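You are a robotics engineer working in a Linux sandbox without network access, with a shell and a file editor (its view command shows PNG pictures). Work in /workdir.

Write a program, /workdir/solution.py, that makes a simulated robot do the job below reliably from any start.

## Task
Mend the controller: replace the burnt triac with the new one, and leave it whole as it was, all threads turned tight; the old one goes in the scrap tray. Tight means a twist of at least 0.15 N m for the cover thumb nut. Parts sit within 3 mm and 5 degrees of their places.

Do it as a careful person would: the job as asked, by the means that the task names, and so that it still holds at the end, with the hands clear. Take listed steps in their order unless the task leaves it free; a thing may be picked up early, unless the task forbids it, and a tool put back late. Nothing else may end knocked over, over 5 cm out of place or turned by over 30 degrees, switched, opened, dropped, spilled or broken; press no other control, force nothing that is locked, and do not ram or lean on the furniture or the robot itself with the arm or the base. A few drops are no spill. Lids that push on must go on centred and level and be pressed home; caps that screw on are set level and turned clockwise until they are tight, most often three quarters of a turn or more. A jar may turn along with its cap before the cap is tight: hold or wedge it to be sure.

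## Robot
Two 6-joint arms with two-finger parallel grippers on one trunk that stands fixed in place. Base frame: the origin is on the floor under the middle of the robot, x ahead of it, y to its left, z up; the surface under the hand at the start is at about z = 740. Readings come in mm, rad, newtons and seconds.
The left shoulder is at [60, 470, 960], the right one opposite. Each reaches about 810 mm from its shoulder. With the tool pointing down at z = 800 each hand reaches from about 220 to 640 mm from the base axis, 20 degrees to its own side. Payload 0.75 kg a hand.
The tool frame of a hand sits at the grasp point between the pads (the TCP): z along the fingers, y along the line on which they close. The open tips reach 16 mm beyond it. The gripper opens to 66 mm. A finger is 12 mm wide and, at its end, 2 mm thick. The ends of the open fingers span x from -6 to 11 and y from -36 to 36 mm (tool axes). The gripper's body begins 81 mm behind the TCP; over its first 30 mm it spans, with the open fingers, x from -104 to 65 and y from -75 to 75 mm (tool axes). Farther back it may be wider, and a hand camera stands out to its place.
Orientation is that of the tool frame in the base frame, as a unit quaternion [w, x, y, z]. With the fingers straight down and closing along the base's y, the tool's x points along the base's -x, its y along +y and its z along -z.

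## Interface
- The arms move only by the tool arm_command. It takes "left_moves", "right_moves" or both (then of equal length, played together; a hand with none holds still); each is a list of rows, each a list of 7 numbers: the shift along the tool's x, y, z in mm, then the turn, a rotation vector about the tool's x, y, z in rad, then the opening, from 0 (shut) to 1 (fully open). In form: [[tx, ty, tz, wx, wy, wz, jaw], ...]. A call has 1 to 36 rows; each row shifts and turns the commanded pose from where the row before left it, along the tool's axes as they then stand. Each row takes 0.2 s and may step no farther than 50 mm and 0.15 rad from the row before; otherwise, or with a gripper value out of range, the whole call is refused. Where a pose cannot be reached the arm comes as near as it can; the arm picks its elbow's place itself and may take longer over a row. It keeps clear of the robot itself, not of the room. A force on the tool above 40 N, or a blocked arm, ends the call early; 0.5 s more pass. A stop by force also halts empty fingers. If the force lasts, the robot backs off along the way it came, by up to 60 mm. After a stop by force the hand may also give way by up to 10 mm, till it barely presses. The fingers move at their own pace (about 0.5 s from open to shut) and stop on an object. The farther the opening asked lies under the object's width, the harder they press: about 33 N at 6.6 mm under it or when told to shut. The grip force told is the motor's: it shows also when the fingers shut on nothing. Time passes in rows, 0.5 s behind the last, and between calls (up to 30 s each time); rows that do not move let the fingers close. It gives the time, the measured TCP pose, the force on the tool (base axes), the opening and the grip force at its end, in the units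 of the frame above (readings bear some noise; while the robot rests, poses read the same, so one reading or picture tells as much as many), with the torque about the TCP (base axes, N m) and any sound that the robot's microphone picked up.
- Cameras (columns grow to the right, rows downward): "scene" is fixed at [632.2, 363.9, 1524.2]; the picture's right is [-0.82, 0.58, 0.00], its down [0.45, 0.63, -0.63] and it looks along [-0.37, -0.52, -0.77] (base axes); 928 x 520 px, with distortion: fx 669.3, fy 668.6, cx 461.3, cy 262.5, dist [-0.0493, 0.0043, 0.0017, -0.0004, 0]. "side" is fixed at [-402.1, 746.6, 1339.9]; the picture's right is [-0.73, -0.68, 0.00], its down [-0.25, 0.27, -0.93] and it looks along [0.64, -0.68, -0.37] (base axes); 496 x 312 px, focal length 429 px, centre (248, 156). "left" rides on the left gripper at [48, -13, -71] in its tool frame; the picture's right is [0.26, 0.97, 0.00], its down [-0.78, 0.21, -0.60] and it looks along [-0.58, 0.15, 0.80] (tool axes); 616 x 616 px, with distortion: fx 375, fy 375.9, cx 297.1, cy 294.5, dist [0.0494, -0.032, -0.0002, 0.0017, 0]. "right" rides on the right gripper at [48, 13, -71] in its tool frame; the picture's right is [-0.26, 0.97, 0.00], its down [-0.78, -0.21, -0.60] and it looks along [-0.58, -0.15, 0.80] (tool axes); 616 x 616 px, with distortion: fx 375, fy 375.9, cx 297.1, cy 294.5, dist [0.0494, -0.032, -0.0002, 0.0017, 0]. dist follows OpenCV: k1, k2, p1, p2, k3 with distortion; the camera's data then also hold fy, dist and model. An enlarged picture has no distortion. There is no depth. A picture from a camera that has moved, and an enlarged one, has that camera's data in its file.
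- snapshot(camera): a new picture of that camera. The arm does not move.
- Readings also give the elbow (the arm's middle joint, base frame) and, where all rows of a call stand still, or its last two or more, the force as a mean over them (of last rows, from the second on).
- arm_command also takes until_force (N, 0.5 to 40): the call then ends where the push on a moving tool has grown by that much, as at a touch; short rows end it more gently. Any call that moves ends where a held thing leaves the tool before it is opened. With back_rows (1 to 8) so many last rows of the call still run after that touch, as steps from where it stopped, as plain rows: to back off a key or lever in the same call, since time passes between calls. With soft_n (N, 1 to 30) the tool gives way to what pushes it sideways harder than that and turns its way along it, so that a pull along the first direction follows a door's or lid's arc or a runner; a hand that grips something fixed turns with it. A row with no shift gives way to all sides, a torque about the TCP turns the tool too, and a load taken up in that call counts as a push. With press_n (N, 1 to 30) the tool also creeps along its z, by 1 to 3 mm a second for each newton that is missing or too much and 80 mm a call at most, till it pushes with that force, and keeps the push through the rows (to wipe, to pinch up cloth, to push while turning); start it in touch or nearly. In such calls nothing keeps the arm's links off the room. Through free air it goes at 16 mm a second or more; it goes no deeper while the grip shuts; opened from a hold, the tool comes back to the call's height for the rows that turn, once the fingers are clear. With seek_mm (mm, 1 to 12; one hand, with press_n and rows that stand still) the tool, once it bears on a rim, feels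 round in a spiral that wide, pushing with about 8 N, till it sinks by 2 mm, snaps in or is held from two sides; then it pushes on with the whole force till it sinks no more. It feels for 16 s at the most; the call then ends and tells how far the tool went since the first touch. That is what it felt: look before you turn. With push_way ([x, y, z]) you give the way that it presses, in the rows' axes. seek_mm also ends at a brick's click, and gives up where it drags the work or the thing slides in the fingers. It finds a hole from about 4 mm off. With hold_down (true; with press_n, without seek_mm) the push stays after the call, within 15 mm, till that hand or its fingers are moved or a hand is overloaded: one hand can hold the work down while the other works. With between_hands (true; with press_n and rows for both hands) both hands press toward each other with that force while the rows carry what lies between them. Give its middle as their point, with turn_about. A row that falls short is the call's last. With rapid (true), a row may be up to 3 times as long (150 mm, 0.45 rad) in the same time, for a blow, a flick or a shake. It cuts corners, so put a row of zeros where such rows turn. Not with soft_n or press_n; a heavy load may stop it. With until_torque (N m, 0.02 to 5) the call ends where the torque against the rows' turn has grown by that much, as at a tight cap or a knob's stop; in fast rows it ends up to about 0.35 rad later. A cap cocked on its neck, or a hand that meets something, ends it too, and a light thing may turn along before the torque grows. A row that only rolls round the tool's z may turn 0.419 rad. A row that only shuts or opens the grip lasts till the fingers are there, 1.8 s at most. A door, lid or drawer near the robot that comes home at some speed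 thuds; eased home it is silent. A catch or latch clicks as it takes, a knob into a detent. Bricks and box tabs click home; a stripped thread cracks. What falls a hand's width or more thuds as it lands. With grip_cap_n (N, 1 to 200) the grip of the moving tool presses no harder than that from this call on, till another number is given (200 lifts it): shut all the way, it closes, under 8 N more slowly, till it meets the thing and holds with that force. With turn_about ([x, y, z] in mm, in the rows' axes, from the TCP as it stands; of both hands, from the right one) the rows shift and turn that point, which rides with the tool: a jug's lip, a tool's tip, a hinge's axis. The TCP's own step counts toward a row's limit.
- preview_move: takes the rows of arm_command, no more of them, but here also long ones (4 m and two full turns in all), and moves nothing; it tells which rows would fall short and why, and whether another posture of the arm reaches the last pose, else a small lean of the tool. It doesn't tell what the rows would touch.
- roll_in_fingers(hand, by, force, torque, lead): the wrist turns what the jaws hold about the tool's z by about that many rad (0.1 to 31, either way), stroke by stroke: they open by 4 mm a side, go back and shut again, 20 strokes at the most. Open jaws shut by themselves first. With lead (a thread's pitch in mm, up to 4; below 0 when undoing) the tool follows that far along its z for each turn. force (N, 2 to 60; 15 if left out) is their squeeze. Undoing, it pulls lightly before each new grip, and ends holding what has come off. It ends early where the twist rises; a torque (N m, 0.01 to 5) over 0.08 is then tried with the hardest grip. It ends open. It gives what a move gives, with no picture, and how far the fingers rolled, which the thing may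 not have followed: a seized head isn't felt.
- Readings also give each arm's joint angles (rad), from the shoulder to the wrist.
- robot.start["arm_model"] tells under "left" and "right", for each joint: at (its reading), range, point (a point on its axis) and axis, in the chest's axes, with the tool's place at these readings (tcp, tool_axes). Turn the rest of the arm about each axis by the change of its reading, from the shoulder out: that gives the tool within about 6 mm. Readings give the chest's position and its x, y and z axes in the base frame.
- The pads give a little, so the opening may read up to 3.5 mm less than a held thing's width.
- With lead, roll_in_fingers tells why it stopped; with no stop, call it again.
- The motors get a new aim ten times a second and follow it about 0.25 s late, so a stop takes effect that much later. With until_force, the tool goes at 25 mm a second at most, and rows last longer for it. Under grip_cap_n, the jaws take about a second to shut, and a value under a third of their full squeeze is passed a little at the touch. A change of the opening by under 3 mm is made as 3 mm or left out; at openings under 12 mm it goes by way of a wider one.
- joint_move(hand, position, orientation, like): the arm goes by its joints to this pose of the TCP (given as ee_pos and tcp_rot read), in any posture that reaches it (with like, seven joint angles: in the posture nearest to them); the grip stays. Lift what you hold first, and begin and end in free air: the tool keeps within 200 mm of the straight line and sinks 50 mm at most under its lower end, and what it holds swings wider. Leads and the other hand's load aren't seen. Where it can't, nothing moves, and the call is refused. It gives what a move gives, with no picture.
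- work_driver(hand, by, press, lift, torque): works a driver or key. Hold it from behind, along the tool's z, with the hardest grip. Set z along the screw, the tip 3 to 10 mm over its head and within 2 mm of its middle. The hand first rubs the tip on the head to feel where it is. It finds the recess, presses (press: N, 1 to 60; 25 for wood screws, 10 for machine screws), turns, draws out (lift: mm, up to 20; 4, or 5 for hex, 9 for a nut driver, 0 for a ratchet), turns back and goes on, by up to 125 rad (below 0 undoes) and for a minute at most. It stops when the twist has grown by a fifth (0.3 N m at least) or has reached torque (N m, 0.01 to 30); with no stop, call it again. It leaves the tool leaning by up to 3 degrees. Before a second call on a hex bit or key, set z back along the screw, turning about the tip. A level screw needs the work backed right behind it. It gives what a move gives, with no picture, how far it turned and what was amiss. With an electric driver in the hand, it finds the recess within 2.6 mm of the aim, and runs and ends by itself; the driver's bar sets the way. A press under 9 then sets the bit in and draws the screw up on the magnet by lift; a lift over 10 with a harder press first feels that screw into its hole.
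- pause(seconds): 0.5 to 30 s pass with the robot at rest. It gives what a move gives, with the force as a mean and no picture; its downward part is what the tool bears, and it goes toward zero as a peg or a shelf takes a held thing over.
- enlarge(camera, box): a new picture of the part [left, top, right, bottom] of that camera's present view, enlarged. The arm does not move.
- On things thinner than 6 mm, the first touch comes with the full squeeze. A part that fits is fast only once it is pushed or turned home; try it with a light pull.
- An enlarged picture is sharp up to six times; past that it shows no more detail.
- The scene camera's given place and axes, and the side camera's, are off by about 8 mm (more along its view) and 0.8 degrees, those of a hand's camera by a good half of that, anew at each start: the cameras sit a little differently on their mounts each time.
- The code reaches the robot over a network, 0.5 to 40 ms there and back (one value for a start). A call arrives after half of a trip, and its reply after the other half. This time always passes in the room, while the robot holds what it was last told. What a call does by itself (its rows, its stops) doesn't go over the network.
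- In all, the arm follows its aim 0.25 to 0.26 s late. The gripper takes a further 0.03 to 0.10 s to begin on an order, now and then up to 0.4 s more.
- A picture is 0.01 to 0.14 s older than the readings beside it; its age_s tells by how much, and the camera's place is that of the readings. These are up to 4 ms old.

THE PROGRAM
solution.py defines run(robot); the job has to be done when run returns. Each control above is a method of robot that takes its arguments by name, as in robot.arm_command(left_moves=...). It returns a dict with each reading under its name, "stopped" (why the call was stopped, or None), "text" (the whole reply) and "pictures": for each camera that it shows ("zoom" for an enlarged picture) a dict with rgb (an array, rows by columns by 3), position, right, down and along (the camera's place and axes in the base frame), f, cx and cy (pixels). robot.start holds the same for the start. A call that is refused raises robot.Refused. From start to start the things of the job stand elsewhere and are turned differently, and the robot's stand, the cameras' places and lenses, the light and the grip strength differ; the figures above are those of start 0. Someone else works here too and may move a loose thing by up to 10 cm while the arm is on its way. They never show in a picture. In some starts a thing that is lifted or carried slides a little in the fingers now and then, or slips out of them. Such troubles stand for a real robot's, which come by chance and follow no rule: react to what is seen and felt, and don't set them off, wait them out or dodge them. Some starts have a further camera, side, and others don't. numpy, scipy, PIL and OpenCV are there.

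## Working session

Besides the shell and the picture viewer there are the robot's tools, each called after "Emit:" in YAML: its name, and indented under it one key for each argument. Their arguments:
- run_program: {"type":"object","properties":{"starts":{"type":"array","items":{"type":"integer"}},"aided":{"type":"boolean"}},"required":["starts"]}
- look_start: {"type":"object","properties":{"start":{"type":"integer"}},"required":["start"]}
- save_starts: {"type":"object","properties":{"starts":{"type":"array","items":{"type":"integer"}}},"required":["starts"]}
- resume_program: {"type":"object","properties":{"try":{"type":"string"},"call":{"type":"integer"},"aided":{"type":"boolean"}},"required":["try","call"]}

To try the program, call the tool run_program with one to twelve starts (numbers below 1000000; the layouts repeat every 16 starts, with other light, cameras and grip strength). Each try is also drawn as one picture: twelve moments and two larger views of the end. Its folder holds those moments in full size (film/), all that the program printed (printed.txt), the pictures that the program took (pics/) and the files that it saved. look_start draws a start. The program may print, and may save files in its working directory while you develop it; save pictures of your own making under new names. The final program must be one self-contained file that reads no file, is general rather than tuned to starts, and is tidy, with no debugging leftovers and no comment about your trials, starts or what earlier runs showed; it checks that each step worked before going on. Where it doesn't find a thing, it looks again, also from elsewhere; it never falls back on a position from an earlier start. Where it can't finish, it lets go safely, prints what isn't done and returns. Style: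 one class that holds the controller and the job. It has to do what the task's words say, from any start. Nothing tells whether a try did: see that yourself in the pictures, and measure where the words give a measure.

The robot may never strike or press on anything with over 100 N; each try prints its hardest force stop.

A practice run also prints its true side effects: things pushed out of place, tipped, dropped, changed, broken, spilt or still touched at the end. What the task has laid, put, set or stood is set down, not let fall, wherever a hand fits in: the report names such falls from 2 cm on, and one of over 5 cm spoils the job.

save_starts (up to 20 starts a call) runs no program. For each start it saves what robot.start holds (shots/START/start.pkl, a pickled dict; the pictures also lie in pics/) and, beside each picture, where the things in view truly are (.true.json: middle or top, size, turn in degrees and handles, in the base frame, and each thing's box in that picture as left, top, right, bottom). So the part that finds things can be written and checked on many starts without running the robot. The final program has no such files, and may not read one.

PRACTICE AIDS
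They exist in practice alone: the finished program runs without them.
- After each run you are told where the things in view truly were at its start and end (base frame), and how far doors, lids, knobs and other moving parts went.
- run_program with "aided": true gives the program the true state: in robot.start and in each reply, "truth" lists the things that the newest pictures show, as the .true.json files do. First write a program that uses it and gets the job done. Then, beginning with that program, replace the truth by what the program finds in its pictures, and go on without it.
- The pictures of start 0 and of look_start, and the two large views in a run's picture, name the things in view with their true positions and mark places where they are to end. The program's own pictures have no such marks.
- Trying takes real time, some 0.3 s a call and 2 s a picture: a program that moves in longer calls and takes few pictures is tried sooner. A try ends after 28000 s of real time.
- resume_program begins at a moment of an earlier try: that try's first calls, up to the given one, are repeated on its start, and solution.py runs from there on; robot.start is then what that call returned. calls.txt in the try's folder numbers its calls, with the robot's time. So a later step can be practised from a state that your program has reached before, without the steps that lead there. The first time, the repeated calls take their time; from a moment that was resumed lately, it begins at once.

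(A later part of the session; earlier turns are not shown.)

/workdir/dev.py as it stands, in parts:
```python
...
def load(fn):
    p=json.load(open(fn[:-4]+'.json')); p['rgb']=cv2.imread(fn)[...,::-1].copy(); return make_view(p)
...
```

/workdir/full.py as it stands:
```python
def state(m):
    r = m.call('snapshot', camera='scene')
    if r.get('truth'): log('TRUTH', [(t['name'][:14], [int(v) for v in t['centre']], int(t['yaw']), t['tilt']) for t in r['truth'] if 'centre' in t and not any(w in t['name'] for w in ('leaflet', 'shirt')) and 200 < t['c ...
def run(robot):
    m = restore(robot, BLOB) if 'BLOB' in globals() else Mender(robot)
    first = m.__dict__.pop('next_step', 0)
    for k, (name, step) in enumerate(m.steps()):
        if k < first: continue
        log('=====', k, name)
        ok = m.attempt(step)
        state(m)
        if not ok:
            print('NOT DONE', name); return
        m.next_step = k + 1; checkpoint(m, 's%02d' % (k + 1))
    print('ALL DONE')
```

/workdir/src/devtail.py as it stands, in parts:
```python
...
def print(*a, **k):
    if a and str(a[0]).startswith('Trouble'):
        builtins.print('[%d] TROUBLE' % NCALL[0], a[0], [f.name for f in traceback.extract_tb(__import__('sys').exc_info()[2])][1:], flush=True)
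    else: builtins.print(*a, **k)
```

Emit:
run_program:
  starts: [0,1,2,6]
  aided: true

```text
start 0: the program ran to its end; ended at 138 s after 126 calls; force stops 0; side effects: none; picture: runs/031_start0/film.png
truly, at the start (base frame, mm): cream cover middle [444.0, -97.0, 790.0], turned -90.0 degrees; triac middle [312.0, 59.0, 759.0], turned 140.0 degrees; cover thumb nut middle [444.0, -31.0, 801.0], turned -90.0 degrees; cover thumb nut middle [444.0, -163.0, 801.0], turned -90.0 degrees; black controller knob middle [444.0, -123.0, 807.0], turned -90.0 degrees; scrap tray top [412.0, 108.0, 755.0], turned -8.0 degrees; scrap tray middle [412.0, 108.0, 760.0], turned -8.0 degrees; controller housing middle [444.0, -97.0, 781.0], turned -90.0 degrees; green project board middle [399.0, -97.0, 751.0], turned -90.0 degrees; controller leaflet middle [648.0, -118.0, 873.0], turned -90.0 degrees
truly, at the end (base frame, mm): cream cover middle [400.0, -106.0, 790.0], turned -90.0 degrees; triac middle [312.0, 59.0, 759.0], turned 140.0 degrees; cover thumb nut middle [400.0, -40.0, 801.0], turned -90.0 degrees; cover thumb nut middle [400.0, -172.0, 801.0], turned -90.0 degrees; black controller knob middle [400.0, -132.0, 807.0], turned -90.0 degrees; scrap tray top [412.0, 108.0, 755.0], turned -8.0 degrees; controller housing middle [400.0, -106.0, 781.0], turned -90.0 degrees; green project board middle [399.0, -97.0, 751.0], turned -90.0 degrees; scrap tray middle [412.0, 108.0, 760.0], turned -8.0 degrees; controller leaflet middle [648.0, -118.0, 873.0], turned -90.0 degrees; blue t-shirt middle [603.0, 434.0, 786.0], its own corners (two of the hem, then the upper outer ends) [[561.0, 336.0, 742.0], [579.0, 368.0, 741.0],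 [642.0, 337.0, 770.0], [629.0, 338.0, 744.0]], the middle of its top edge [624.0, 493.0, 819.0], 12% lying open
spot new triac [327.19  49.05] 14.761 22.766 0.721 0.566
[44] found new triac [322.26  51.52 764.87] [ 85.78 -32.11 -32.11]
[46] TRUTH [('cream cover', [444, -97, 790], -90, 0), ('triac', [312, 59, 759], 140, 90), ('cover thumb nu', [444, -31, 801], -90, 0), ('cover thumb nu', [444, -163, 801], -90, 0), ('black controll', [444, -123, 807], -90, 0), ('scrap tray', [412, 108, 760], -8, 0), ('green project ', [399, -97, 751], -90, 0), ('controller hou', [444, -97, 781], -90, 0)]
[46] CHECKPOINT s02 t 42.200
[46] ===== 2 bring the controller within reach
[48] controller 0.903 0.789 [ 1.68  0.65 -0.62  0.17 -0.34 -0.93]
[53] gripped 58.000
[58] controller 0.900 0.790 [-0.42 -1.47  0.78  0.   -0.38  0.61]
[58] slid [11.04 -7.97  0.49  0.    0.   -0.97] [ 410.9  -108.28  750.39]
[58] TROUBLE Trouble: the controller has not come along. ['<lambda>', 'slide']
[65] controller 0.905 0.782 [ 1.34  2.3  -1.88  0.14 -0.24 -0.46]
[70] gripped 57.600
[75] controller 0.903 0.794 [-0.78 -2.02  2.03  0.01 -0.36  0.53]
[75] slid [ 7.4  -9.74  0.5   0.    0.   -0.84] [ 407.27 -110.05  750.4 ]
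[75] TROUBLE Trouble: the controller has not come along. ['<lambda>', 'slide']
[82] controller 0.909 0.789 [ 0.85  2.29 -1.32  0.16 -0.4  -0.49]
[86] gripped 57.600
[91] controller 0.903 0.794 [-0.21 -1.93  1.76  0.02 -0.35  0.55]
[91] slid [  5.62 -10.11   0.91   0.     0.    -0.34] [ 405.49 -110.43  750.81]
[91] TROUBLE Trouble: the controller has not come along. ['<lambda>', 'slide']
[98] controller 0.896 0.787 [ 0.96  1.52 -1.94  0.25 -0.33 -0.68]
[103] gripped 57.600
[108] controller 0.906 0.821 [-0.42 -1.11  2.1   0.06 -0.34  0.63]
[108] slid [ 6.07 -9.9   0.95  0.    0.   -0.28] [ 405.94 -110.21  750.85]
[108] TROUBLE Trouble: the controller has not come along. ['<lambda>', 'slide']
[115] controller 0.903 0.789 [ 1.37  1.54 -1.65  0.2  -0.33 -0.58]
[120] gripped 57.600
[125] controller 0.917 0.807 [-1.03 -1.33  1.46  0.04 -0.4   0.7 ]
[125] slid [ 5.86 -9.9   0.54  0.    0.   -0.3 ] [ 405.73 -110.21  750.44]
[125] TROUBLE Trouble: the controller has not come along. ['<lambda>', 'slide']
[126] TRUTH [('cream cover', [400, -106, 790], -90, 0), ('triac', [312, 59, 759], 140, 90), ('cover thumb nu', [400, -40, 801], -90, 0), ('cover thumb nu', [400, -172, 801], -90, 0), ('black controll', [400, -132, 807], -90, 0), ('controller hou', [400, -106, 781], -90, 0), ('green project ', [399, -97, 751], -90, 0), ('scrap tray', [412, 108, 760], -8, 0)]
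NOT DONE bring the controller within reach

start 1: the program ran to its end; ended at 922 s after 643 calls; force stops 0; side effects: none; picture: runs/031_start1/film.png
truly, at the start (base frame, mm): cream cover middle [494.0, -97.0, 790.0], turned -90.0 degrees; triac middle [372.0, 55.0, 759.0], turned 121.0 degrees; cover thumb nut middle [494.0, -31.0, 801.0], turned -90.0 degrees; cover thumb nut middle [494.0, -163.0, 801.0], turned -90.0 degrees; black controller knob middle [494.0, -123.0, 807.0], turned -90.0 degrees; scrap tray top [454.0, 115.0, 755.0], turned 86.0 degrees; scrap tray middle [454.0, 115.0, 760.0], turned 86.0 degrees; green project board middle [449.0, -97.0, 751.0], turned -90.0 degrees; controller housing middle [494.0, -97.0, 781.0], turned -90.0 degrees
truly, at the end (base frame, mm): cream cover middle [481.0, -92.0, 790.0], turned -89.0 degrees; triac middle [480.0, -63.0, 772.0], turned -90.0 degrees; cover thumb nut middle [479.0, -27.0, 801.0], turned -91.0 degrees; cover thumb nut middle [482.0, -159.0, 801.0], turned -63.0 degrees; black controller knob middle [481.0, -119.0, 807.0], turned -90.0 degrees; burnt triac middle [454.0, 112.0, 766.0], turned -92.0 degrees; scrap tray top [454.0, 116.0, 755.0], turned 86.0 degrees; controller housing middle [481.0, -93.0, 781.0], turned -89.0 degrees; green project board middle [450.0, -96.0, 751.0], turned -90.0 degrees; scrap tray middle [454.0, 116.0, 760.0], turned 86.0 degrees; controller leaflet middle [734.0, -90.0, 873.0], turned -99.0 degrees
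h 12 [ 0.77 -0.58 -2.01] [-1.8 -5.9 25.2]
[555] TRUTH [('cream cover', [404, -96, 790], -89, 0), ('triac', [403, -66, 772], -89, 0), ('cover thumb nu', [402, -30, 801], -91, 0), ('cover thumb nu', [406, -162, 801], -63, 0), ('black controll', [405, -122, 807], -90, 0), ('burnt triac', [454, 112, 766], -92, 0), ('controller hou', [404, -96, 781], -88, 0), ('green project ', [450, -96, 751], -90, 0), ('scrap tray', [454, 116, 760], 86, 0)]
[555] CHECKPOINT s13 t 815.000
[555] ===== 13 put the controller back
[559] controller 0.823 0.811 [ 0.79  0.02  0.15  0.02 -0.17  0.05]
[564] gripped 57.700
[569] controller 0.824 0.814 [ 0.36 -0.11 -0.36  0.02 -0.19 -0.18]
[569] slid [-18.86  15.66  -0.42   0.     0.     2.24] [474.67 -75.02 750.03]
[569] TROUBLE Trouble: the controller has not come along. ['finish', 'slide']
[576] controller 0.817 0.811 [ 0.54  0.2   0.18  0.02 -0.15 -0.05]
[584] gripped 57.700
[589] controller 0.820 0.814 [ 0.78 -0.29 -0.28  0.02 -0.3  -0.12]
[589] slid [-14.47  11.75  -0.24   0.     0.     1.52] [479.06 -78.93 750.21]
[589] TROUBLE Trouble: the controller has not come along. ['finish', 'slide']
[596] controller 0.830 0.804 [-0.14  0.12 -0.01  0.01 -0.15 -0.08]
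[600] gripped 57.700
[605] controller 0.818 0.806 [-0.15  0.02 -0.73  0.   -0.27 -0.12]
[605] slid [-14.64   9.91  -0.53   0.     0.     1.19] [478.89 -80.77 749.93]
[605] TROUBLE Trouble: the controller has not come along. ['finish', 'slide']
[612] controller 0.842 0.797 [ 0.56  0.18  0.36  0.01 -0.31 -0.05]
[618] gripped 57.700
[623] controller 0.826 0.814 [ 0.15 -0.22 -0.43  0.01 -0.16 -0.13]
[623] slid [-11.44   7.51  -0.06   0.     0.     1.12] [482.09 -83.16 750.39]
[623] TROUBLE Trouble: the controller has not come along. ['finish', 'slide']
[630] controller 0.819 0.819 [ 0.2   0.04  0.03 -0.01 -0.23 -0.05]
[637] gripped 57.700
[642] controller 0.825 0.806 [ 0.22 -0.07 -0.66  0.02 -0.31 -0.12]
[642] slid [-12.39   4.95  -0.17   0.     0.     0.76] [481.14 -85.73 750.28]
[642] TROUBLE Trouble: the controller has not come along. ['finish', 'slide']
[643] TRUTH [('cream cover', [481, -92, 790], -89, 0), ('triac', [480, -63, 772], -90, 0), ('cover thumb nu', [479, -27, 801], -91, 0), ('cover thumb nu', [482, -159, 801], -63, 0), ('black controll', [481, -119, 807], -90, 0), ('burnt triac', [454, 112, 766], -92, 0), ('controller hou', [481, -93, 781], -89, 0), ('green project ', [450, -96, 751], -90, 0), ('scrap tray', [454, 116, 760], 86, 0)]
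NOT DONE put the controller back

start 2: the program ran to its end; ended at 390 s after 322 calls; force stops 0; side effects: mend box was pushed out of place; picture: runs/031_start2/film.png
truly, at the start (base frame, mm): cream cover middle [444.0, -47.0, 790.0], turned -90.0 degrees; triac middle [292.0, 87.0, 759.0], turned -49.0 degrees; cover thumb nut middle [444.0, 19.0, 801.0], turned -90.0 degrees; cover thumb nut middle [444.0, -113.0, 801.0], turned -90.0 degrees; black controller knob middle [444.0, -73.0, 807.0], turned -90.0 degrees; scrap tray top [449.0, 158.0, 755.0], turned -90.0 degrees; scrap tray middle [449.0, 158.0, 760.0], turned -90.0 degrees; controller housing middle [444.0, -47.0, 781.0], turned -90.0 degrees; green project board middle [399.0, -47.0, 751.0], turned -90.0 degrees; controller leaflet middle [705.0, -39.0, 873.0], turned -81.0 degrees
truly, at the end (base frame, mm): cream cover middle [386.0, -82.0, 790.0], turned -89.0 degrees; triac middle [292.0, 87.0, 759.0], turned -49.0 degrees; cover thumb nut middle [318.0, -186.0, 757.0], turned -78.0 degrees; cover thumb nut middle [318.0, -257.0, 757.0], turned -86.0 degrees; black controller knob middle [377.0, -218.0, 760.0], turned -89.0 degrees; scrap tray top [449.0, 158.0, 755.0], turned -90.0 degrees; scrap tray middle [449.0, 158.0, 760.0], turned -90.0 degrees; controller housing middle [386.0, -82.0, 781.0], turned -90.0 degrees; green project board middle [399.0, -47.0, 751.0], turned -90.0 degrees; blue t-shirt middle [603.0, 484.0, 786.0], its own corners (two of the hem, then the upper outer ends) [[561.0, 386.0, 742.0], [579.0, 418.0, 741.0], [642.0, 387.0, 770.0], [629.0, 388.0, 744.0]], the middle of its top edge [624.0, 543.0, 819.0], 12% lying open
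-5.692 22.752 [ 0.02  0.   -0.08] 22.300
[203] stroke -5.689 28.441 [ 0.07 -0.06 -0.11] 22.400
[209] stroke -5.688 34.129 [ 0.09 -0.09 -0.04] 22.300
[216] stroke -5.686 39.815 [-0.04  0.11 -0.03] 22.400
[218] comes off 0.705 0.287 1.384 9.198
[221] hold left nut 0.897 0.810 [ 0.98 -0.03  1.24 -0.09 -0.77  0.  ]
[224] put left nut [-1.25 -0.14  1.09 -0.12 -0.05 -0.02]
[228] TRUTH [('cream cover', [386, -82, 790], -89, 0), ('triac', [292, 87, 759], -49, 90), ('cover thumb nu', [318, -186, 757], -78, 0), ('cover thumb nu', [318, -257, 757], -86, 0), ('black controll', [377, -218, 760], -89, 0), ('controller hou', [385, -82, 781], -90, 0), ('green project ', [399, -47, 751], -90, 0), ('scrap tray', [449, 158, 760], -90, 0)]
[228] CHECKPOINT s06 t 305.100
[228] ===== 6 lift the cover off
[230] controller 1.000 0.765 [-2.18  2.64  0.2  -0.1  -0.14 -0.01]
[238] gripped 57.000
[242] !! stopped in row 3 (right hand): the held thing left the tool; the commanded pose is now the measured one []
[246] TROUBLE Trouble: the cover has slipped. ['take_cover_off', 'lay_aside', 'park', 'put_down', 'hover_with', 'check_hold']
[257]   spot cover [393.48 -75.35] 73.307 191.293 0.375 0.922
[261]   spot cover [ 417.95 -111.97] 28.254 110.226 0.056 0.694
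[265]   spot cover [412.54 -85.19] 72.392 188.169 0.331 1.000
[267] TROUBLE Trouble: the cover is not to be found. ['recover', 'search']
[275]   spot cover [393.53 -75.5 ] 73.053 191.000 0.386 0.912
[283]   spot cover [411.96 -85.27] 72.517 186.506 0.331 1.000
[285] TROUBLE Trouble: the cover is not to be found. ['recover', 'search']
[293]   spot cover [393.78 -75.7 ] 73.200 190.881 0.375 0.938
[297]   spot cover [ 418.17 -114.83] 26.796 103.796 0.072 0.681
[301]   spot cover [407.28 -85.2 ] 81.719 186.123 0.340 1.000
[303] TROUBLE Trouble: the cover is not to be found. ['recover', 'search']
[311]   spot cover [393.94 -75.05] 73.400 191.218 0.375 0.922
[315]   spot cover [ 418.41 -112.35] 27.495 106.507 0.066 0.687
[319]   spot cover [407.16 -84.81] 81.540 187.442 0.334 1.000
[321] TROUBLE Trouble: the cover is not to be found. ['recover', 'search']
[322] TRUTH [('cream cover', [386, -82, 790], -89, 0), ('triac', [292, 87, 759], -49, 90), ('cover thumb nu', [318, -186, 757], -78, 0), ('cover thumb nu', [318, -257, 757], -86, 0), ('black controll', [377, -218, 760], -89, 0), ('scrap tray', [449, 158, 760], -90, 0), ('controller hou', [386, -82, 781], -90, 0), ('green project ', [399, -47, 751], -90, 0)]
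NOT DONE lift the cover off

start 6: the program ran to its end; ended at 967 s after 704 calls; force stops 0; side effects: none; picture: runs/031_start6/film.png
truly, at the start (base frame, mm): cream cover middle [394.0, -47.0, 790.0], turned -90.0 degrees; triac middle [307.0, 161.0, 759.0], turned 17.0 degrees; cover thumb nut middle [394.0, 19.0, 801.0], turned -90.0 degrees; cover thumb nut middle [394.0, -113.0, 801.0], turned -90.0 degrees; black controller knob middle [394.0, -73.0, 807.0], turned -90.0 degrees; scrap tray top [407.0, 110.0, 755.0], turned 165.0 degrees; scrap tray middle [407.0, 110.0, 760.0], turned 165.0 degrees; controller housing middle [394.0, -47.0, 781.0], turned -90.0 degrees; green project board middle [349.0, -47.0, 751.0], turned -90.0 degrees; controller leaflet middle [594.0, -52.0, 873.0], turned -88.0 degrees; blue t-shirt middle [553.0, 484.0, 786.0], its own corners (two of the hem, then the upper outer ends) [[511.0, 386.0, 742.0], [529.0, 418.0, 741.0], [592.0, 387.0, 770.0], [579.0, 388.0, 744.0]], the middle of its top edge [574.0, 543.0, 819.0], 12% lying open
truly, at the end (base frame, mm): cream cover middle [379.0, -46.0, 790.0], turned -88.0 degrees; triac middle [378.0, -17.0, 772.0], turned -88.0 degrees; cover thumb nut middle [377.0, 19.0, 801.0], turned -96.0 degrees; cover thumb nut middle [381.0, -113.0, 801.0], turned -84.0 degrees; black controller knob middle [380.0, -73.0, 807.0], turned -87.0 degrees; burnt triac middle [407.0, 108.0, 766.0], turned -90.0 degrees; scrap tray top [407.0, 110.0, 755.0], turned 165.0 degrees; controller housing middle [379.0, -47.0, 781.0], turned -88.0 degrees; green project board middle [350.0, -47.0, 751.0], turned -90.0 degrees; scrap tray middle [407.0, 110.0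, 760.0], turned 165.0 degrees; controller leaflet middle [594.0, -52.0, 873.0], turned -88.0 degrees; blue t-shirt middle [553.0, 484.0, 786.0], its own corners (two of the hem, then the upper outer ends) [[511.0, 386.0, 742.0], [529.0, 418.0, 741.0], [592.0, 387.0, 770.0], [579.0, 388.0, 744.0]], the middle of its top edge [574.0, 543.0, 819.0], 12% lying open
sh 12 [ 1.11 -0.58 -1.16] [-2.7 -3.9 25.7]
[619] TRUTH [('cream cover', [337, -71, 790], -94, 0), ('triac', [339, -41, 772], -94, 0), ('cover thumb nu', [341, -5, 801], -102, 0), ('cover thumb nu', [332, -137, 801], -90, 0), ('black controll', [335, -97, 807], -93, 0), ('burnt triac', [407, 108, 766], -90, 0), ('controller hou', [337, -71, 781], -94, 0), ('green project ', [350, -47, 751], -90, 0), ('scrap tray', [407, 110, 760], 165, 0)]
[619] CHECKPOINT s13 t 865.000
[619] ===== 13 put the controller back
[623] controller 0.848 0.814 [ 0.96  0.94 -0.82  0.27 -0.41  0.01]
[628] gripped 57.700
[633] controller 0.836 0.831 [-0.23 -0.28  1.87  0.3  -0.44  0.07]
[633] slid [-19.     9.43   0.02   0.     0.     2.11] [375.15 -24.7  752.58]
[633] TROUBLE Trouble: the controller has not come along. ['finish', 'slide']
[640] controller 0.823 0.814 [ 1.23  1.85 -1.21  0.43 -0.37 -0.62]
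[645] gripped 57.700
[650] controller 0.833 0.819 [-0.45 -1.52  0.74  0.27 -0.41  0.65]
[650] slid [-18.74   4.45  -0.01   0.     0.     2.27] [375.41 -29.67 752.55]
[650] TROUBLE Trouble: the controller has not come along. ['finish', 'slide']
[657] controller 0.863 0.794 [ 1.15  1.86 -1.37  0.53 -0.37 -0.73]
[662] gripped 57.700
[667] controller 0.849 0.824 [-1.68 -2.2   0.51  0.28 -0.38  0.68]
[667] slid [-17.91   1.93  -0.25   0.     0.     2.23] [376.24 -32.19 752.31]
[667] TROUBLE Trouble: the controller has not come along. ['finish', 'slide']
[674] controller 0.838 0.809 [ 0.95  2.35 -0.81  0.47 -0.4  -0.45]
[679] gripped 57.700
[684] controller 0.837 0.821 [-0.26 -1.8   0.65  0.26 -0.39  0.32]
[684] slid [-16.58   2.09   0.41   0.     0.     2.12] [377.57 -32.04 752.98]
[684] TROUBLE Trouble: the controller has not come along. ['finish', 'slide']
[691] controller 0.836 0.816 [ 0.65  1.14 -0.89  0.31 -0.39 -0.27]
[698] gripped 57.700
[703] controller 0.842 0.817 [-0.28 -1.39  0.95  0.3  -0.52  0.39]
[703] slid [-14.54   1.43   0.71   0.     0.     1.99] [379.61 -32.7  753.27]
[703] TROUBLE Trouble: the controller has not come along. ['finish', 'slide']
[704] TRUTH [('cream cover', [379, -46, 790], -88, 0), ('triac', [378, -17, 772], -88, 0), ('cover thumb nu', [377, 19, 801], -96, 0), ('cover thumb nu', [381, -113, 801], -84, 0), ('black controll', [380, -73, 807], -87, 0), ('burnt triac', [407, 108, 766], -90, 0), ('controller hou', [379, -47, 781], -88, 0), ('green project ', [350, -47, 751], -90, 0), ('scrap tray', [407, 110, 760], 165, 0)]
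NOT DONE put the controller back
```

```bash
cd /workdir; grep -v 'TRUTH\|CHECKP\|workplace' runs/031_start1/printed.txt | cut -c1-190 | head -215
```

```text
[0] ===== 0 find the controller
[6] camera left [  4.75  -2.56 -10.35] [-0.35 -1.16  0.68] [0.99 1.   1.   1.  ]
[12] camera right [ 1.74 -3.46  2.18] [0.67 0.64 0.63] [0.99 0.99 1.   1.  ]
[14] controller? 0.868 1.000 [ 498.64 -108.06  752.8 ] -0.002
[14] controller? 0.677 1.000 [ 498.66 -108.07  752.78] 3.139
[14] mat 0.839 0.575 [-0.4   0.05 -0.11 -0.    0.   -0.  ]
[28] arm right 7 [  0.02   0.8   -1.36  29.53 -19.48 -14.67  -0.     0.     0.     3.39   1.98   0.  ] rms [0.46 0.53 0.24 0.48 0.41 0.24] box [493.53 -90.68 750.45] 0.010
[39] arm left 5 [ -9.74  -7.9    5.34  22.01 -17.03 -23.27  -6.53   4.44  -2.17  -0.63   0.34   1.08] rms [0.41 0.33 0.6  0.18 0.39 0.24] box [493.53 -90.68 750.45] 0.010
[40] ===== 1 find the new triac and the tray
[42]   spot tray [453.36 123.45] 84.641 103.736 0.857 0.890
[42] found tray [453.04 122.88 757.24] [ -0.     0.   -93.48]
[44]   spot new triac [370.87  60.78] 23.836 31.388 0.699 1.000
[44]   spot new triac [370.87  60.78] 23.836 31.388 0.553 1.000
[44]   spot new triac [370.87  60.78] 23.836 31.388 0.640 1.000
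[44]   spot new triac [370.87  60.78] 23.836 31.388 0.561 1.000
[44] found new triac [370.72  60.87 755.85] [-109.69  -30.58 -109.69]
[46] ===== 2 bring the controller within reach
[48] controller 0.906 0.794 [ 1.21  0.89 -0.08 -0.01 -0.4  -0.11]
[54] gripped 57.700
[59] controller 0.913 0.826 [-0.24 -0.3  -0.26  0.01 -0.26  0.11]
[59] slid [ 7.71 -3.49 -0.01  0.    0.   -0.8 ] [406.25 -99.17 750.44]
[60] ===== 3 pull the knob off
[63] controller 0.868 0.489 [-0.93 -0.56  0.17  0.4   0.04  0.03]
[68] controller 0.793 0.730 [ 1.32  1.29 -0.15 -0.03  0.   -0.07]
[72] gripped 32.200
[81] !! None ['heard: pop']
[86] controller 0.948 0.564 [ 0.45  0.49  0.07 -0.05 -0.35  0.81]
[88] hold knob 0.903 0.775 [ 0.14 -0.08 -0.57 -0.04  0.81 -0.01]
[91] put knob [-0.69  0.16 -0.2   0.21 -0.01  0.16]
[95] ===== 4 unscrew the right nut
[97] controller 0.917 0.887 [-0.61 -1.23 -0.26 -0.09  0.09 -0.03]
[103] stroke -5.691 5.691 [ 0.01 -0.08 -0.06] 22.900
[109] stroke -5.682 11.373 [ 0.18 -0.01 -0.05] 22.600
[116] stroke -5.688 17.061 [ 0.01 -0.02 -0.05] 22.300
[122] stroke -5.692 22.753 [-0.14 -0.09 -0.06] 22.300
[128] stroke -5.690 28.443 [-0.05 -0.06 -0.07] 22.300
[134] stroke -5.688 34.131 [-0.02 -0.09 -0.06] 22.300
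[140] stroke -5.687 39.818 [ 0.01  0.   -0.05] 22.300
[142] comes off 0.838 0.463 0.451 8.416
[145] hold right nut 0.882 0.810 [ 0.91  0.03  1.11  0.11 -0.69 -0.  ]
[147] put right nut [-0.94  0.65  0.07  0.02  0.03  0.08]
[151] ===== 5 unscrew the left nut
[153] controller 0.921 0.495 [-1.12 -0.53 -0.08 -0.12 -0.14 -1.43]
[159] settled 3 [-0.36 -1.25 -0.26 -2.97 -0.1  -2.19]
[162] stroke -5.682 5.682 [ 0.   -0.05 -0.06] 22.300
[170] stroke -5.685 11.367 [-0.1   0.09 -0.08] 22.300
[175] settled 3 [-0.78 -0.83 -1.17 10.81  6.19  2.22]
[178] stroke -5.686 17.053 [ 0.12  0.   -0.08] 22.300
[184] stroke -5.685 22.738 [-0.04  0.01 -0.11] 22.600
[190] stroke -5.682 28.420 [ 0.   -0.01 -0.09] 22.600
[196] stroke -5.688 34.108 [ 0.06 -0.09 -0.08] 22.600
[202] stroke -5.683 39.791 [ 0.05  0.01 -0.05] 22.600
[204] comes off 0.725 0.355 1.159 7.558
[207] hold left nut 0.941 0.810 [ 1.79  0.01  1.07 -0.05  0.15 -0.  ]
[209] put left nut [-0.63 -0.31 -0.25 -0.07  0.   -0.02]
[213] ===== 6 lift the cover off
[215] controller 0.996 0.798 [-0.98  2.02 -0.38 -0.12 -0.08  0.12]
[220] gripped 57.100
[227] hold cover 0.987 0.726 [-0.91 -0.02  0.3   0.06  0.25 -0.22]
[230] put cover [ 1.26 -0.58 -0.22  0.06 -0.11  0.12]
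[234] ===== 7 put the burnt triac in the tray
[236] controller 0.972 0.914 [-0.4   1.38 -0.73  0.06  0.03  0.12]
[240] gripped 57.700
[243] controller 0.933 0.590 [-0.56 -0.46 -0.75  0.22 -0.15  0.08]
[248] gripped 14.800
[254] !! None ['heard: pop']
[256] hold burnt triac 1.000 0.684 [-0.08  0.08 -0.16  0.13 -1.38  0.01]
[262] sight tray 0.920 0.636 [-1.55 -3.53 -1.59  0.08 -0.09  0.15]
[264] hold burnt triac 1.000 0.684 [-0.    0.02 -0.03  0.01  0.01 -0.01]
[266] put burnt triac [ 0.73 -1.52 -0.41 -0.19 -0.23 -0.25]
[270] ===== 8 fit the new triac
[270] plan 0.000 -1.721
[272] sight new triac 0.880 1.000 [ 0.03  1.67  1.48  0.51  0.24 -0.13]
[278] gripped 28.700
[281] hold new triac 0.992 0.717 [ 0.16  0.08 -0.9   0.02  0.68  0.09]
[283] put new triac [-0.23 -0.15  0.1   0.21  0.09  0.33]
[286] plan -0.000 37.243
[288] sight new triac 0.976 1.000 [ 0.52  1.34 -0.49  0.36 -0.52  0.16]
[293] gripped 29.000
[296] hold new triac 1.000 0.717 [ 0.01  0.18  0.11  0.04 -0.4   0.31]
[299] put new triac [-0.05  0.39 -1.18 -0.17 -0.05 -0.01]
[302] plan 1.000 23.840
[305] sight new triac 0.974 1.000 [ 0.73  1.47 -1.78 -1.51 -0.22 -0.28]
[309] gripped 14.800
[313] hold new triac 0.949 0.684 [ 0.81  0.01 -1.23  0.24 -0.29 -0.02]
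[314] controller 0.963 0.583 [ 0.04  0.71  0.39  0.22 -0.04  0.18]
[316] controller 0.978 0.482 [ 0.59 -0.09 -0.18  0.09 -0.08 -0.01]
[318] lined up [ 0.47 -0.14 10.53  0.33 -0.27  0.09] [ 3.76  0.01 15.93]
[319] touch [ 0.46  0.03  2.06  0.07 -0.11  0.04]
[320] felt [-2.85  4.54  2.4  -2.68 -1.38  2.14]
[321] push 6 [-2.64  4.57  1.7 ] [-2.8  3.2 17.1]
[322] !! None ['heard: snap']
[322] push 12 [-2.81  4.57  0.79] [-3.4  6.2 22. ]
[329] ===== 9 put the cover on
[331] controller 0.971 0.989 [-3.72  5.12 -0.03 -0.09  0.18  2.87]
[333] sight cover 1.000 0.808 [ 0.05 -0.97  0.1  -0.09 -0.08  0.11]
[337] gripped 57.100
[340] hold cover 0.960 0.726 [-0.96 -0.1   0.44  0.2   0.24 -0.14]
[341] controller 0.932 0.478 [ 0.36  0.76 -0.23  0.04  0.26 -0.03]
[347] settled 4 [ 0.74 -1.1  -0.21  2.77 -5.01  3.58]
[348] cover down [ 1.43  1.53 20.79  0.01 -0.21  0.14]
[349] cover down [ 1.21  1.69 15.39 -0.08 -0.06  0.12]
[350] cover down [ 0.25  0.92  6.29  0.   -0.14  0.12]
[351] cover down [ 0.57  1.45  1.7   0.09 -0.21  0.11]
[352] cover down [ 0.84  0.99  0.58 -0.08 -0.06  0.12]
[356] controller 0.996 0.785 [ 0.59 -0.05  1.34 -0.1  -0.13  0.02]
[357] ===== 10 screw the right nut on
[359] sight right nut 0.810 1.000 [-0.18 -0.31  0.66  0.03  0.03 -0.  ]
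[365] gripped 22.300
[368] hold right nut 0.882 0.810 [-0.79  0.03  0.12  0.02  0.14 -0.  ]
[369] controller 0.987 0.693 [ 0.42 -0.16  0.27 -0.09  0.   -0.02]
[371] controller 0.964 0.681 [-0.04 -0.09 -0.28 -0.04 -0.03  0.01]
[372] lined up [ 0.35  0.05 11.88 -0.21  0.21  0.43] [ 1.56  0.03 14.47]
[373] touch [-0.06 -0.28  6.38  0.05 -0.09 -0.09]
[374] stroke 3.700 33.300 [-0.07 -0.06  0.05] 22.300
[380] stroke 5.685 27.615 [-0.05 -0.05  0.08] 22.300
[386] stroke 5.686 21.929 [ 0.13 -0.02  0.07] 22.300
[394] stroke 5.688 16.241 [0.08 0.14 0.08] 22.600
[400] stroke 5.688 10.553 [0.07 0.17 0.04] 22.600
[409] stroke 5.698 4.855 [0.09 0.18 0.05] 22.900
[416] !! stopped in row 34 (right hand): the torque grew by the amount asked; the commanded pose is now the measured one []
[416] stroke 5.480 0 [-0.09 -0.1  -0.24] 22.300
[437] tighten [0.04 0.06 0.06 0.04 0.04 0.03] [0.   0.22 0.22 0.19 0.18 0.12 0.14]
[441] ===== 11 screw the left nut on
[443] sight left nut 0.786 1.000 [-0.26 -0.23  0.89  0.01  0.02 -0.  ]
[447] gripped 22.600
[450] hold left nut 0.929 0.833 [-0.66 -0.03  0.01 -0.06  0.16  0.  ]
[451] controller 1.000 0.394 [ 1.2   1.14 -0.08 -0.14 -0.13 -1.46]
[453] controller 1.000 0.371 [ 0.01 -0.71 -0.3  -0.19 -0.29  0.05]
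[454] lined up [ 0.24  0.28 11.33 -0.39  0.32 -0.04] [ 1.02 -0.03 12.48]
[455] touch [ 0.85  1.17  6.87  0.11 -0.06  0.19]
[456] stroke 3.494 33.506 [-0.07 -0.07  0.06] 22.600
[462] stroke 5.684 27.822 [-0.07  0.12  0.07] 22.300
[470] stroke 5.681 22.141 [ 0.04 -0.16  0.09] 22.300
[477] stroke 5.686 16.455 [-0.09 -0.05  0.06] 22.300
[484] stroke 5.684 10.771 [ 0.04 -0.13  0.09] 22.600
[489] settled 3 [ -0.53  -1.57  -3.32   1.93 -16.69   2.53]
[493] stroke 5.694 5.077 [-0.07 -0.15  0.06] 22.600
[502] !! stopped in row 36 (right hand): the torque grew by the amount asked; the commanded pose is now the measured one []
[502] stroke 5.681 0 [ 0.04 -0.16 -0.09] 22.600
[517] settled 3 [-1.37 -1.77 -0.63 -4.37 -0.94 -2.73]
[529] tighten [-0.01  0.08  0.05  0.08  0.03  0.02] [0.   0.18 0.24 0.23 0.25 0.24 0.24 0.11 0.16 0.09]
[533] ===== 12 push the knob on
[535] sight knob 0.812 1.000 [ 0.01 -0.49 -0.84  0.11  0.11  0.  ]
[540] gripped 32.200
[543] hold knob 0.891 0.800 [-0.62 -0.06 -0.69 -0.08 -0.07 -0.  ]
[544] controller 0.944 0.645 [ 2.21  0.56  0.47 -0.09 -0.06  0.48]
[546] controller 0.936 0.609 [ 0.11  0.12 -0.19 -0.07 -0.04  0.03]
[547] lined up [-0.17  0.32 17.13 -0.41 -0.3   0.04] [ 3.38 -0.06 12.53]
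[548] touch [ 0.02 -0.67  9.15 -0.39 -0.11 -0.03]
[549] felt [ 0.55 -0.29  1.6  -0.53  0.4   0.02]
[550] push 6 [ 0.58 -0.31  1.51] [-1.3 -3.9 16.5]
[551] !! None ['heard: snap']
[551] push 12 [ 0.77 -0.58 -2.01] [-1.8 -5.9 25.2]
[555] ===== 13 put the controller back
[559] controller 0.823 0.811 [ 0.79  0.02  0.15  0.02 -0.17  0.05]
[564] gripped 57.700
[569] controller 0.824 0.814 [ 0.36 -0.11 -0.36  0.02 -0.19 -0.18]
[569] slid [-18.86  15.66  -0.42   0.     0.     2.24] [474.67 -75.02 750.03]
[569] TROUBLE Trouble: the controller has not come along. ['finish', 'slide']
[576] controller 0.817 0.811 [ 0.54  0.2   0.18  0.02 -0.15 -0.05]
[584] gripped 57.700
[589] controller 0.820 0.814 [ 0.78 -0.29 -0.28  0.02 -0.3  -0.12]
[589] slid [-14.47  11.75  -0.24   0.     0.     1.52] [479.06 -78.93 750.21]
[589] TROUBLE Trouble: the controller has not come along. ['finish', 'slide']
[596] controller 0.830 0.804 [-0.14  0.12 -0.01  0.01 -0.15 -0.08]
[600] gripped 57.700
[605] controller 0.818 0.806 [-0.15  0.02 -0.73  0.   -0.27 -0.12]
[605] slid [-14.64   9.91  -0.53   0.     0.     1.19] [478.89 -80.77 749.93]
[605] TROUBLE Trouble: the controller has not come along. ['finish', 'slide']
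[612] controller 0.842 0.797 [ 0.56  0.18  0.36  0.01 -0.31 -0.05]
[618] gripped 57.700
[623] controller 0.826 0.814 [ 0.15 -0.22 -0.43  0.01 -0.16 -0.13]
[623] slid [-11.44   7.51  -0.06   0.     0.     1.12] [482.09 -83.16 750.39]
[623] TROUBLE Trouble: the controller has not come along. ['finish', 'slide']
[630] controller 0.819 0.819 [ 0.2   0.04  0.03 -0.01 -0.23 -0.05]
[637] gripped 57.700
[642] controller 0.825 0.806 [ 0.22 -0.07 -0.66  0.02 -0.31 -0.12]
[642] slid [-12.39   4.95  -0.17   0.     0.     0.76] [481.14 -85.73 750.28]
[642] TROUBLE Trouble: the controller has not come along. ['finish', 'slide']
NOT DONE put the controller back
```

```bash
cd /workdir; grep -v 'TRUTH\|CHECKP\|workplace\|stroke -\?5.6' runs/031_start6/printed.txt | cut -c1-190 | head -175; python3 - <<'E'
import pickle
for s in range(16):
    d=pickle.load(open(f'/workdir/shots/{s}/start.pkl','rb'))
    if s==0: print(d.keys())
E
```

```text
[0] ===== 0 find the controller
[6] camera left [2.04 0.85 0.44] [1.6  0.44 1.29] [1.   0.99 1.   0.94]
[12] camera right [ 1.93 -0.81  0.97] [ 1.67 -0.85  4.16] [0.87 0.99 0.98 0.98]
[14] controller? 0.910 0.927 [409.42 -71.35 747.64] 0.044
[14] controller? 0.680 0.927 [409.48 -71.22 747.63] -3.096
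[14] mat 0.944 0.464 [-0.66 -0.1  -0.54 -0.    0.   -0.  ]
[28] arm right 7 [  0.04  -4.75 -13.35  73.99 -37.8   12.37  -0.    -0.     0.02   2.38   8.18   0.  ] rms [0.96 0.96 0.86 0.98 0.85 0.86] box [394.15 -34.13 752.57] 0.028
[39] arm left 5 [-24.72  -9.88   5.43  16.06  11.27 -10.57  -8.18   5.52   0.7    1.49   4.28   2.75] rms [0.55 0.89 0.28 0.88 0.94 0.5 ] box [394.15 -34.13 752.57] 0.028
[40] ===== 1 find the new triac and the tray
[42]   spot tray [404.5  124.37] 82.624 108.533 0.966 1.000
[42] found tray [402.59 123.89 760.8 ] [  0.    -0.   166.63]
[44]   spot new triac [302.48 173.68] 23.513 31.745 0.771 1.000
[44]   spot new triac [302.48 173.68] 23.513 31.745 0.404 1.000
[44]   spot new triac [302.48 173.68] 23.513 31.745 0.211 1.000
[44]   spot new triac [302.48 173.68] 23.513 31.745 0.404 1.000
[44] found new triac [301.7  172.23 759.11] [ 82.49 -59.67  82.49]
[46] ===== 2 bring the controller within reach
[48] controller 0.891 0.795 [ 1.7   2.91 -1.14  0.38 -0.56 -0.31]
[53] gripped 57.700
[58] controller 0.900 0.816 [-0.64 -1.75  1.25  0.26 -0.44  0.24]
[58] slid [-3.28  2.31 -0.    0.    0.    0.13] [340.86 -56.81 752.56]
[59] ===== 3 pull the knob off
[62] controller 0.841 0.499 [-0.26 -5.95  2.25 -0.64  0.27  0.65]
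[67] controller 0.759 0.700 [ 0.39  7.22 -2.65  0.4  -0.1  -1.01]
[71] gripped 32.200
[77] !! None ['heard: pop']
[82] controller 0.937 0.567 [-0.46 -1.2   0.33  0.16 -0.44  0.11]
[84] hold knob 0.723 0.774 [-0.75 -0.17 -1.69 -0.09  1.1  -0.03]
[86] put knob [ 0.01 -0.19 -0.47  0.1  -0.24  0.34]
[90] ===== 4 unscrew the right nut
[92] controller 0.920 0.847 [ 0.32 -2.55 -0.48 -0.45 -0.1   0.35]
[134] settled 3 [-1.11  0.16 -1.31 15.05  3.72  3.02]
[147] comes off 0.825 0.466 -0.150 9.900
[150] hold right nut 0.917 0.857 [ 0.19  0.01  2.7  -0.08  0.12 -0.  ]
[153] put right nut [-0.88 -0.83  0.31 -0.15  0.21 -0.19]
[157] ===== 5 unscrew the left nut
[159] controller 0.925 0.521 [ 1.08  1.03  0.95 -0.31 -0.27 -0.29]
[211] comes off 0.395 0.371 -0.564 9.129
[220] comes off 0.626 0.427 -10.899 8.391
[223] hold left nut 0.929 0.833 [-1.23 -0.05  0.49 -0.01  0.65  0.01]
[226] put left nut [-0.51  0.19  0.01  0.06 -0.08 -0.3 ]
[230] ===== 6 lift the cover off
[232] controller 0.992 0.805 [-0.41  0.69 -0.54 -0.48 -0.14  0.44]
[239] gripped 57.100
[246] hold cover 0.995 0.723 [ 0.23 -0.07  0.12  0.21  0.13  0.2 ]
[248] put cover [ 1.23  0.38 -0.3   0.29 -0.25  0.05]
[252] ===== 7 put the burnt triac in the tray
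[254] controller 0.961 0.917 [-1.48  1.43 -2.69  0.34 -0.15 -0.06]
[261] gripped 57.700
[264] controller 0.980 0.532 [ 0.22 -4.69  2.43 -0.31 -0.02 -0.1 ]
[268] gripped 14.800
[269] !! None ['heard: pop']
[281] hold burnt triac 0.973 0.640 [-0.66  0.06 -1.22 -0.16  0.84 -0.21]
[287] sight tray 1.000 0.661 [-0.05 -2.05 -0.42 -0.11 -0.09 -0.04]
[289] hold burnt triac 1.000 0.623 [ 0.    0.04 -0.09  0.07 -0.44 -0.25]
[291] put burnt triac [ 0.04 -1.16 -0.08  0.07 -0.03 -0.26]
[295] ===== 8 fit the new triac
[295] plan -0.000 -1
[297] sight new triac 1.000 1.000 [ 1.29  0.41  1.21  0.14 -0.05 -0.51]
[305] gripped 28.700
[308] hold new triac 1.000 0.777 [-1.28 -0.04 -0.16  0.16 -0.13 -0.2 ]
[310] put new triac [-0.58  0.38 -0.36  0.08  0.27  0.23]
[313] plan -0.000 20.143
[315] sight new triac 1.000 1.000 [-0.84  0.19 -0.86 -0.18  0.13 -0.2 ]
[320] gripped 28.700
[323] hold new triac 1.000 0.561 [ 0.08  0.05 -0.46  0.09  0.38 -0.21]
[326] put new triac [ 0.09 -0.62 -0.29 -0.05 -0.15  0.21]
[329] plan 1.000 15.864
[331] sight new triac 1.000 1.000 [-1.42  0.66  0.16  0.04  0.05  0.19]
[336] gripped 14.800
[339] hold new triac 0.835 0.693 [-0.39  0.2  -0.36 -0.29 -1.32  0.21]
[340] controller 0.969 0.579 [-0.29 -0.06  0.42 -0.29  0.13  0.1 ]
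[342] controller 0.970 0.478 [-0.04  0.27  0.36 -0.32 -0.04 -0.03]
[343] lined up [-0.23 -0.15  9.3  -0.01  0.    0.03] [ 1.9   0.21 18.49]
[344] touch [ 0.39 -0.85  4.69 -0.22 -0.16 -0.3 ]
[345] felt [-0.17 -0.26  1.17 -1.8  -1.14  0.72]
[346] push 6 [-0.12 -0.11  0.86] [-1.1  0.8 14.9]
[347] !! None ['heard: snap']
[347] push 12 [-0.19 -0.47  0.1 ] [ 3.7 -5.4 16.2]
[354] ===== 9 put the cover on
[356] controller 0.958 0.946 [ 0.8   1.68 -1.49 -0.39  0.21  0.47]
[358] sight cover 0.996 0.811 [-0.27 -0.85 -1.89 -0.44 -0.06  0.03]
[365] gripped 57.100
[368] hold cover 0.969 0.726 [-0.04 -0.1  -1.45 -0.06  0.11  0.17]
[369] controller 0.935 0.496 [-0.09  0.05 -2.25 -0.21  0.19 -0.13]
[373] cover down [ 1.15 -0.33 20.58 -0.1   0.01  0.1 ]
[374] cover down [ 0.42  0.03 13.57 -0.15  0.05 -0.24]
[375] cover down [ 0.15  0.55  5.35 -0.11  0.21  0.2 ]
[376] cover down [ 0.56  0.53  1.13 -0.11 -0.09 -0.06]
[377] cover down [ 0.56  0.53  1.13 -0.11 -0.09 -0.06]
[381] controller 0.992 0.798 [ 0.06 -1.39  1.76 -0.45 -0.13  0.06]
[382] ===== 10 screw the right nut on
[384] sight right nut 0.845 1.000 [-0.58 -0.96 -1.97 -0.2   0.07  0.  ]
[390] gripped 22.900
[393] hold right nut 0.959 0.869 [-1.43  0.11 -2.34  0.31  0.07 -0.02]
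[394] controller 0.995 0.681 [ 1.34 -0.08 -0.56 -0.49 -0.18  0.01]
[396] controller 0.959 0.678 [-1.01 -0.71 -1.43 -0.37 -0.04 -0.08]
[399] settled 3 [  0.96  -0.22   0.74  -3.89 -18.72   2.39]
[399] lined up [-0.96  0.22 10.26  0.22  1.07 -0.14] [-0.22  0.13 10.54]
[400] touch [ 0.32 -0.3   7.12  0.07  0.09 -0.02]
[401] stroke 3.593 33.407 [-0.06 -0.02 -0.02] 22.900
[442] !! stopped in row 34 (right hand): the torque grew by the amount asked; the commanded pose is now the measured one []
[442] stroke 5.449 0 [-0.02 -0.11 -0.15] 22.300
[463] tighten [-0.01  0.03  0.04  0.05  0.02  0.04] [0.   0.23 0.17 0.13 0.11 0.12 0.07]
[473] !! stopped in row 2 (right hand): the torque grew by the amount asked; the commanded pose is now the measured one []
[473] stroke 0.023 0 [-0.05 -0.17 -0.22] 22.300
[500] tighten [-0.01  0.07  0.05  0.04  0.02  0.05] [0.   0.19 0.13 0.07 0.   0.05 0.22 0.25 0.19 0.2  0.31 0.31]
[504] ===== 11 screw the left nut on
[506] sight left nut 0.833 1.000 [-0.91 -1.74  0.33 -0.03  0.01 -0.  ]
[510] gripped 22.300
[513] hold left nut 0.914 0.833 [-1.68 -0.02 -0.55  0.14 -0.1   0.  ]
[514] controller 1.000 0.446 [ 0.65  0.57  0.9  -0.28 -0.36 -3.36]
[516] controller 1.000 0.404 [-0.05 -1.58  0.02 -0.29 -0.36 -0.1 ]
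[518] lined up [-0.28 -0.28 10.64 -0.36  0.6  -0.06] [-0.65 -0.01 12.53]
[519] touch [ 0.62  0.03  6.6   0.04  0.04 -0.15]
[520] stroke 3.365 33.635 [-0.06  0.    0.07] 22.300
[569] !! stopped in row 3 (right hand): the torque grew by the amount asked; the commanded pose is now the measured one []
[569] stroke 0.112 0 [ 0.03 -0.01 -0.18] 22.300
[592] tighten [ 0.02  0.03 -0.01  0.04  0.02  0.06] [0.   0.05 0.07 0.02 0.1  0.21 0.31 0.34]
[596] ===== 12 push the knob on
[598] sight knob 0.762 1.000 [ 0.18 -2.67 -3.36 -0.01  0.2   0.  ]
[602] gripped 32.200
[605] hold knob 0.746 0.778 [-0.6  -0.12 -2.91 -0.13 -0.05  0.01]
[606] controller 0.936 0.661 [-2.18  0.8   0.73 -0.04 -0.09 -1.19]
[608] controller 0.941 0.606 [-0.3  -0.69 -0.68 -0.02 -0.01 -0.03]
[611] settled 3 [ 0.4   0.77 -0.71 10.87 -0.54 -0.29]
[611] lined up [-0.4  -0.77 18.71 -0.62  0.03  0.02] [ 1.95 -0.13  9.86]
[612] touch [ 0.22 -0.57  7.75 -0.14  0.01  0.29]
[613] felt [ 0.93 -0.09  2.11 -0.22  0.31 -0.56]
[614] push 6 [ 0.95 -0.28  2.06] [-1.3 -1.4 14.7]
[615] !! None ['heard: snap']
[615] push 12 [ 1.11 -0.58 -1.16] [-2.7 -3.9 25.7]
[619] ===== 13 put the controller back
[623] controller 0.848 0.814 [ 0.96  0.94 -0.82  0.27 -0.41  0.01]
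[628] gripped 57.700
[633] controller 0.836 0.831 [-0.23 -0.28  1.87  0.3  -0.44  0.07]
[633] slid [-19.     9.43   0.02   0.     0.     2.11] [375.15 -24.7  752.58]
[633] TROUBLE Trouble: the controller has not come along. ['finish', 'slide']
[640] controller 0.823 0.814 [ 1.23  1.85 -1.21  0.43 -0.37 -0.62]
[645] gripped 57.700
[650] controller 0.833 0.819 [-0.45 -1.52  0.74  0.27 -0.41  0.65]
[650] slid [-18.74   4.45  -0.01   0.     0.     2.27] [375.41 -29.67 752.55]
[650] TROUBLE Trouble: the controller has not come along. ['finish', 'slide']
[657] controller 0.863 0.794 [ 1.15  1.86 -1.37  0.53 -0.37 -0.73]
[662] gripped 57.700
[667] controller 0.849 0.824 [-1.68 -2.2   0.51  0.28 -0.38  0.68]
[667] slid [-17.91   1.93  -0.25   0.     0.     2.23] [376.24 -32.19 752.31]
[667] TROUBLE Trouble: the controller has not come along. ['finish', 'slide']
[674] controller 0.838 0.809 [ 0.95  2.35 -0.81  0.47 -0.4  -0.45]
[679] gripped 57.700
[684] controller 0.837 0.821 [-0.26 -1.8   0.65  0.26 -0.39  0.32]
[684] slid [-16.58   2.09   0.41   0.     0.     2.12] [377.57 -32.04 752.98]
[684] TROUBLE Trouble: the controller has not come along. ['finish', 'slide']
[691] controller 0.836 0.816 [ 0.65  1.14 -0.89  0.31 -0.39 -0.27]
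[698] gripped 57.700
[703] controller 0.842 0.817 [-0.28 -1.39  0.95  0.3  -0.52  0.39]
[703] slid [-14.54   1.43   0.71   0.     0.     1.99] [379.61 -32.7  753.27]
[703] TROUBLE Trouble: the controller has not come along. ['finish', 'slide']
NOT DONE put the controller back
dict_keys(['stopped', 'text', 'time_s', 'left_ee_pos', 'left_tcp_rot', 'left_contact_force', 'left_moment', 'left_grip_width', 'left_grip_force', 'left_joint angles', 'left_elbow', 'right_ee_pos', 'right_tcp_rot', 'right_contact_force', 'right_moment', 'right_grip_width', 'right_grip_force', 'right_joint angles', 'right_elbow', 'chest position', 'chest axes', 'pictures', 'arm_model'])
```

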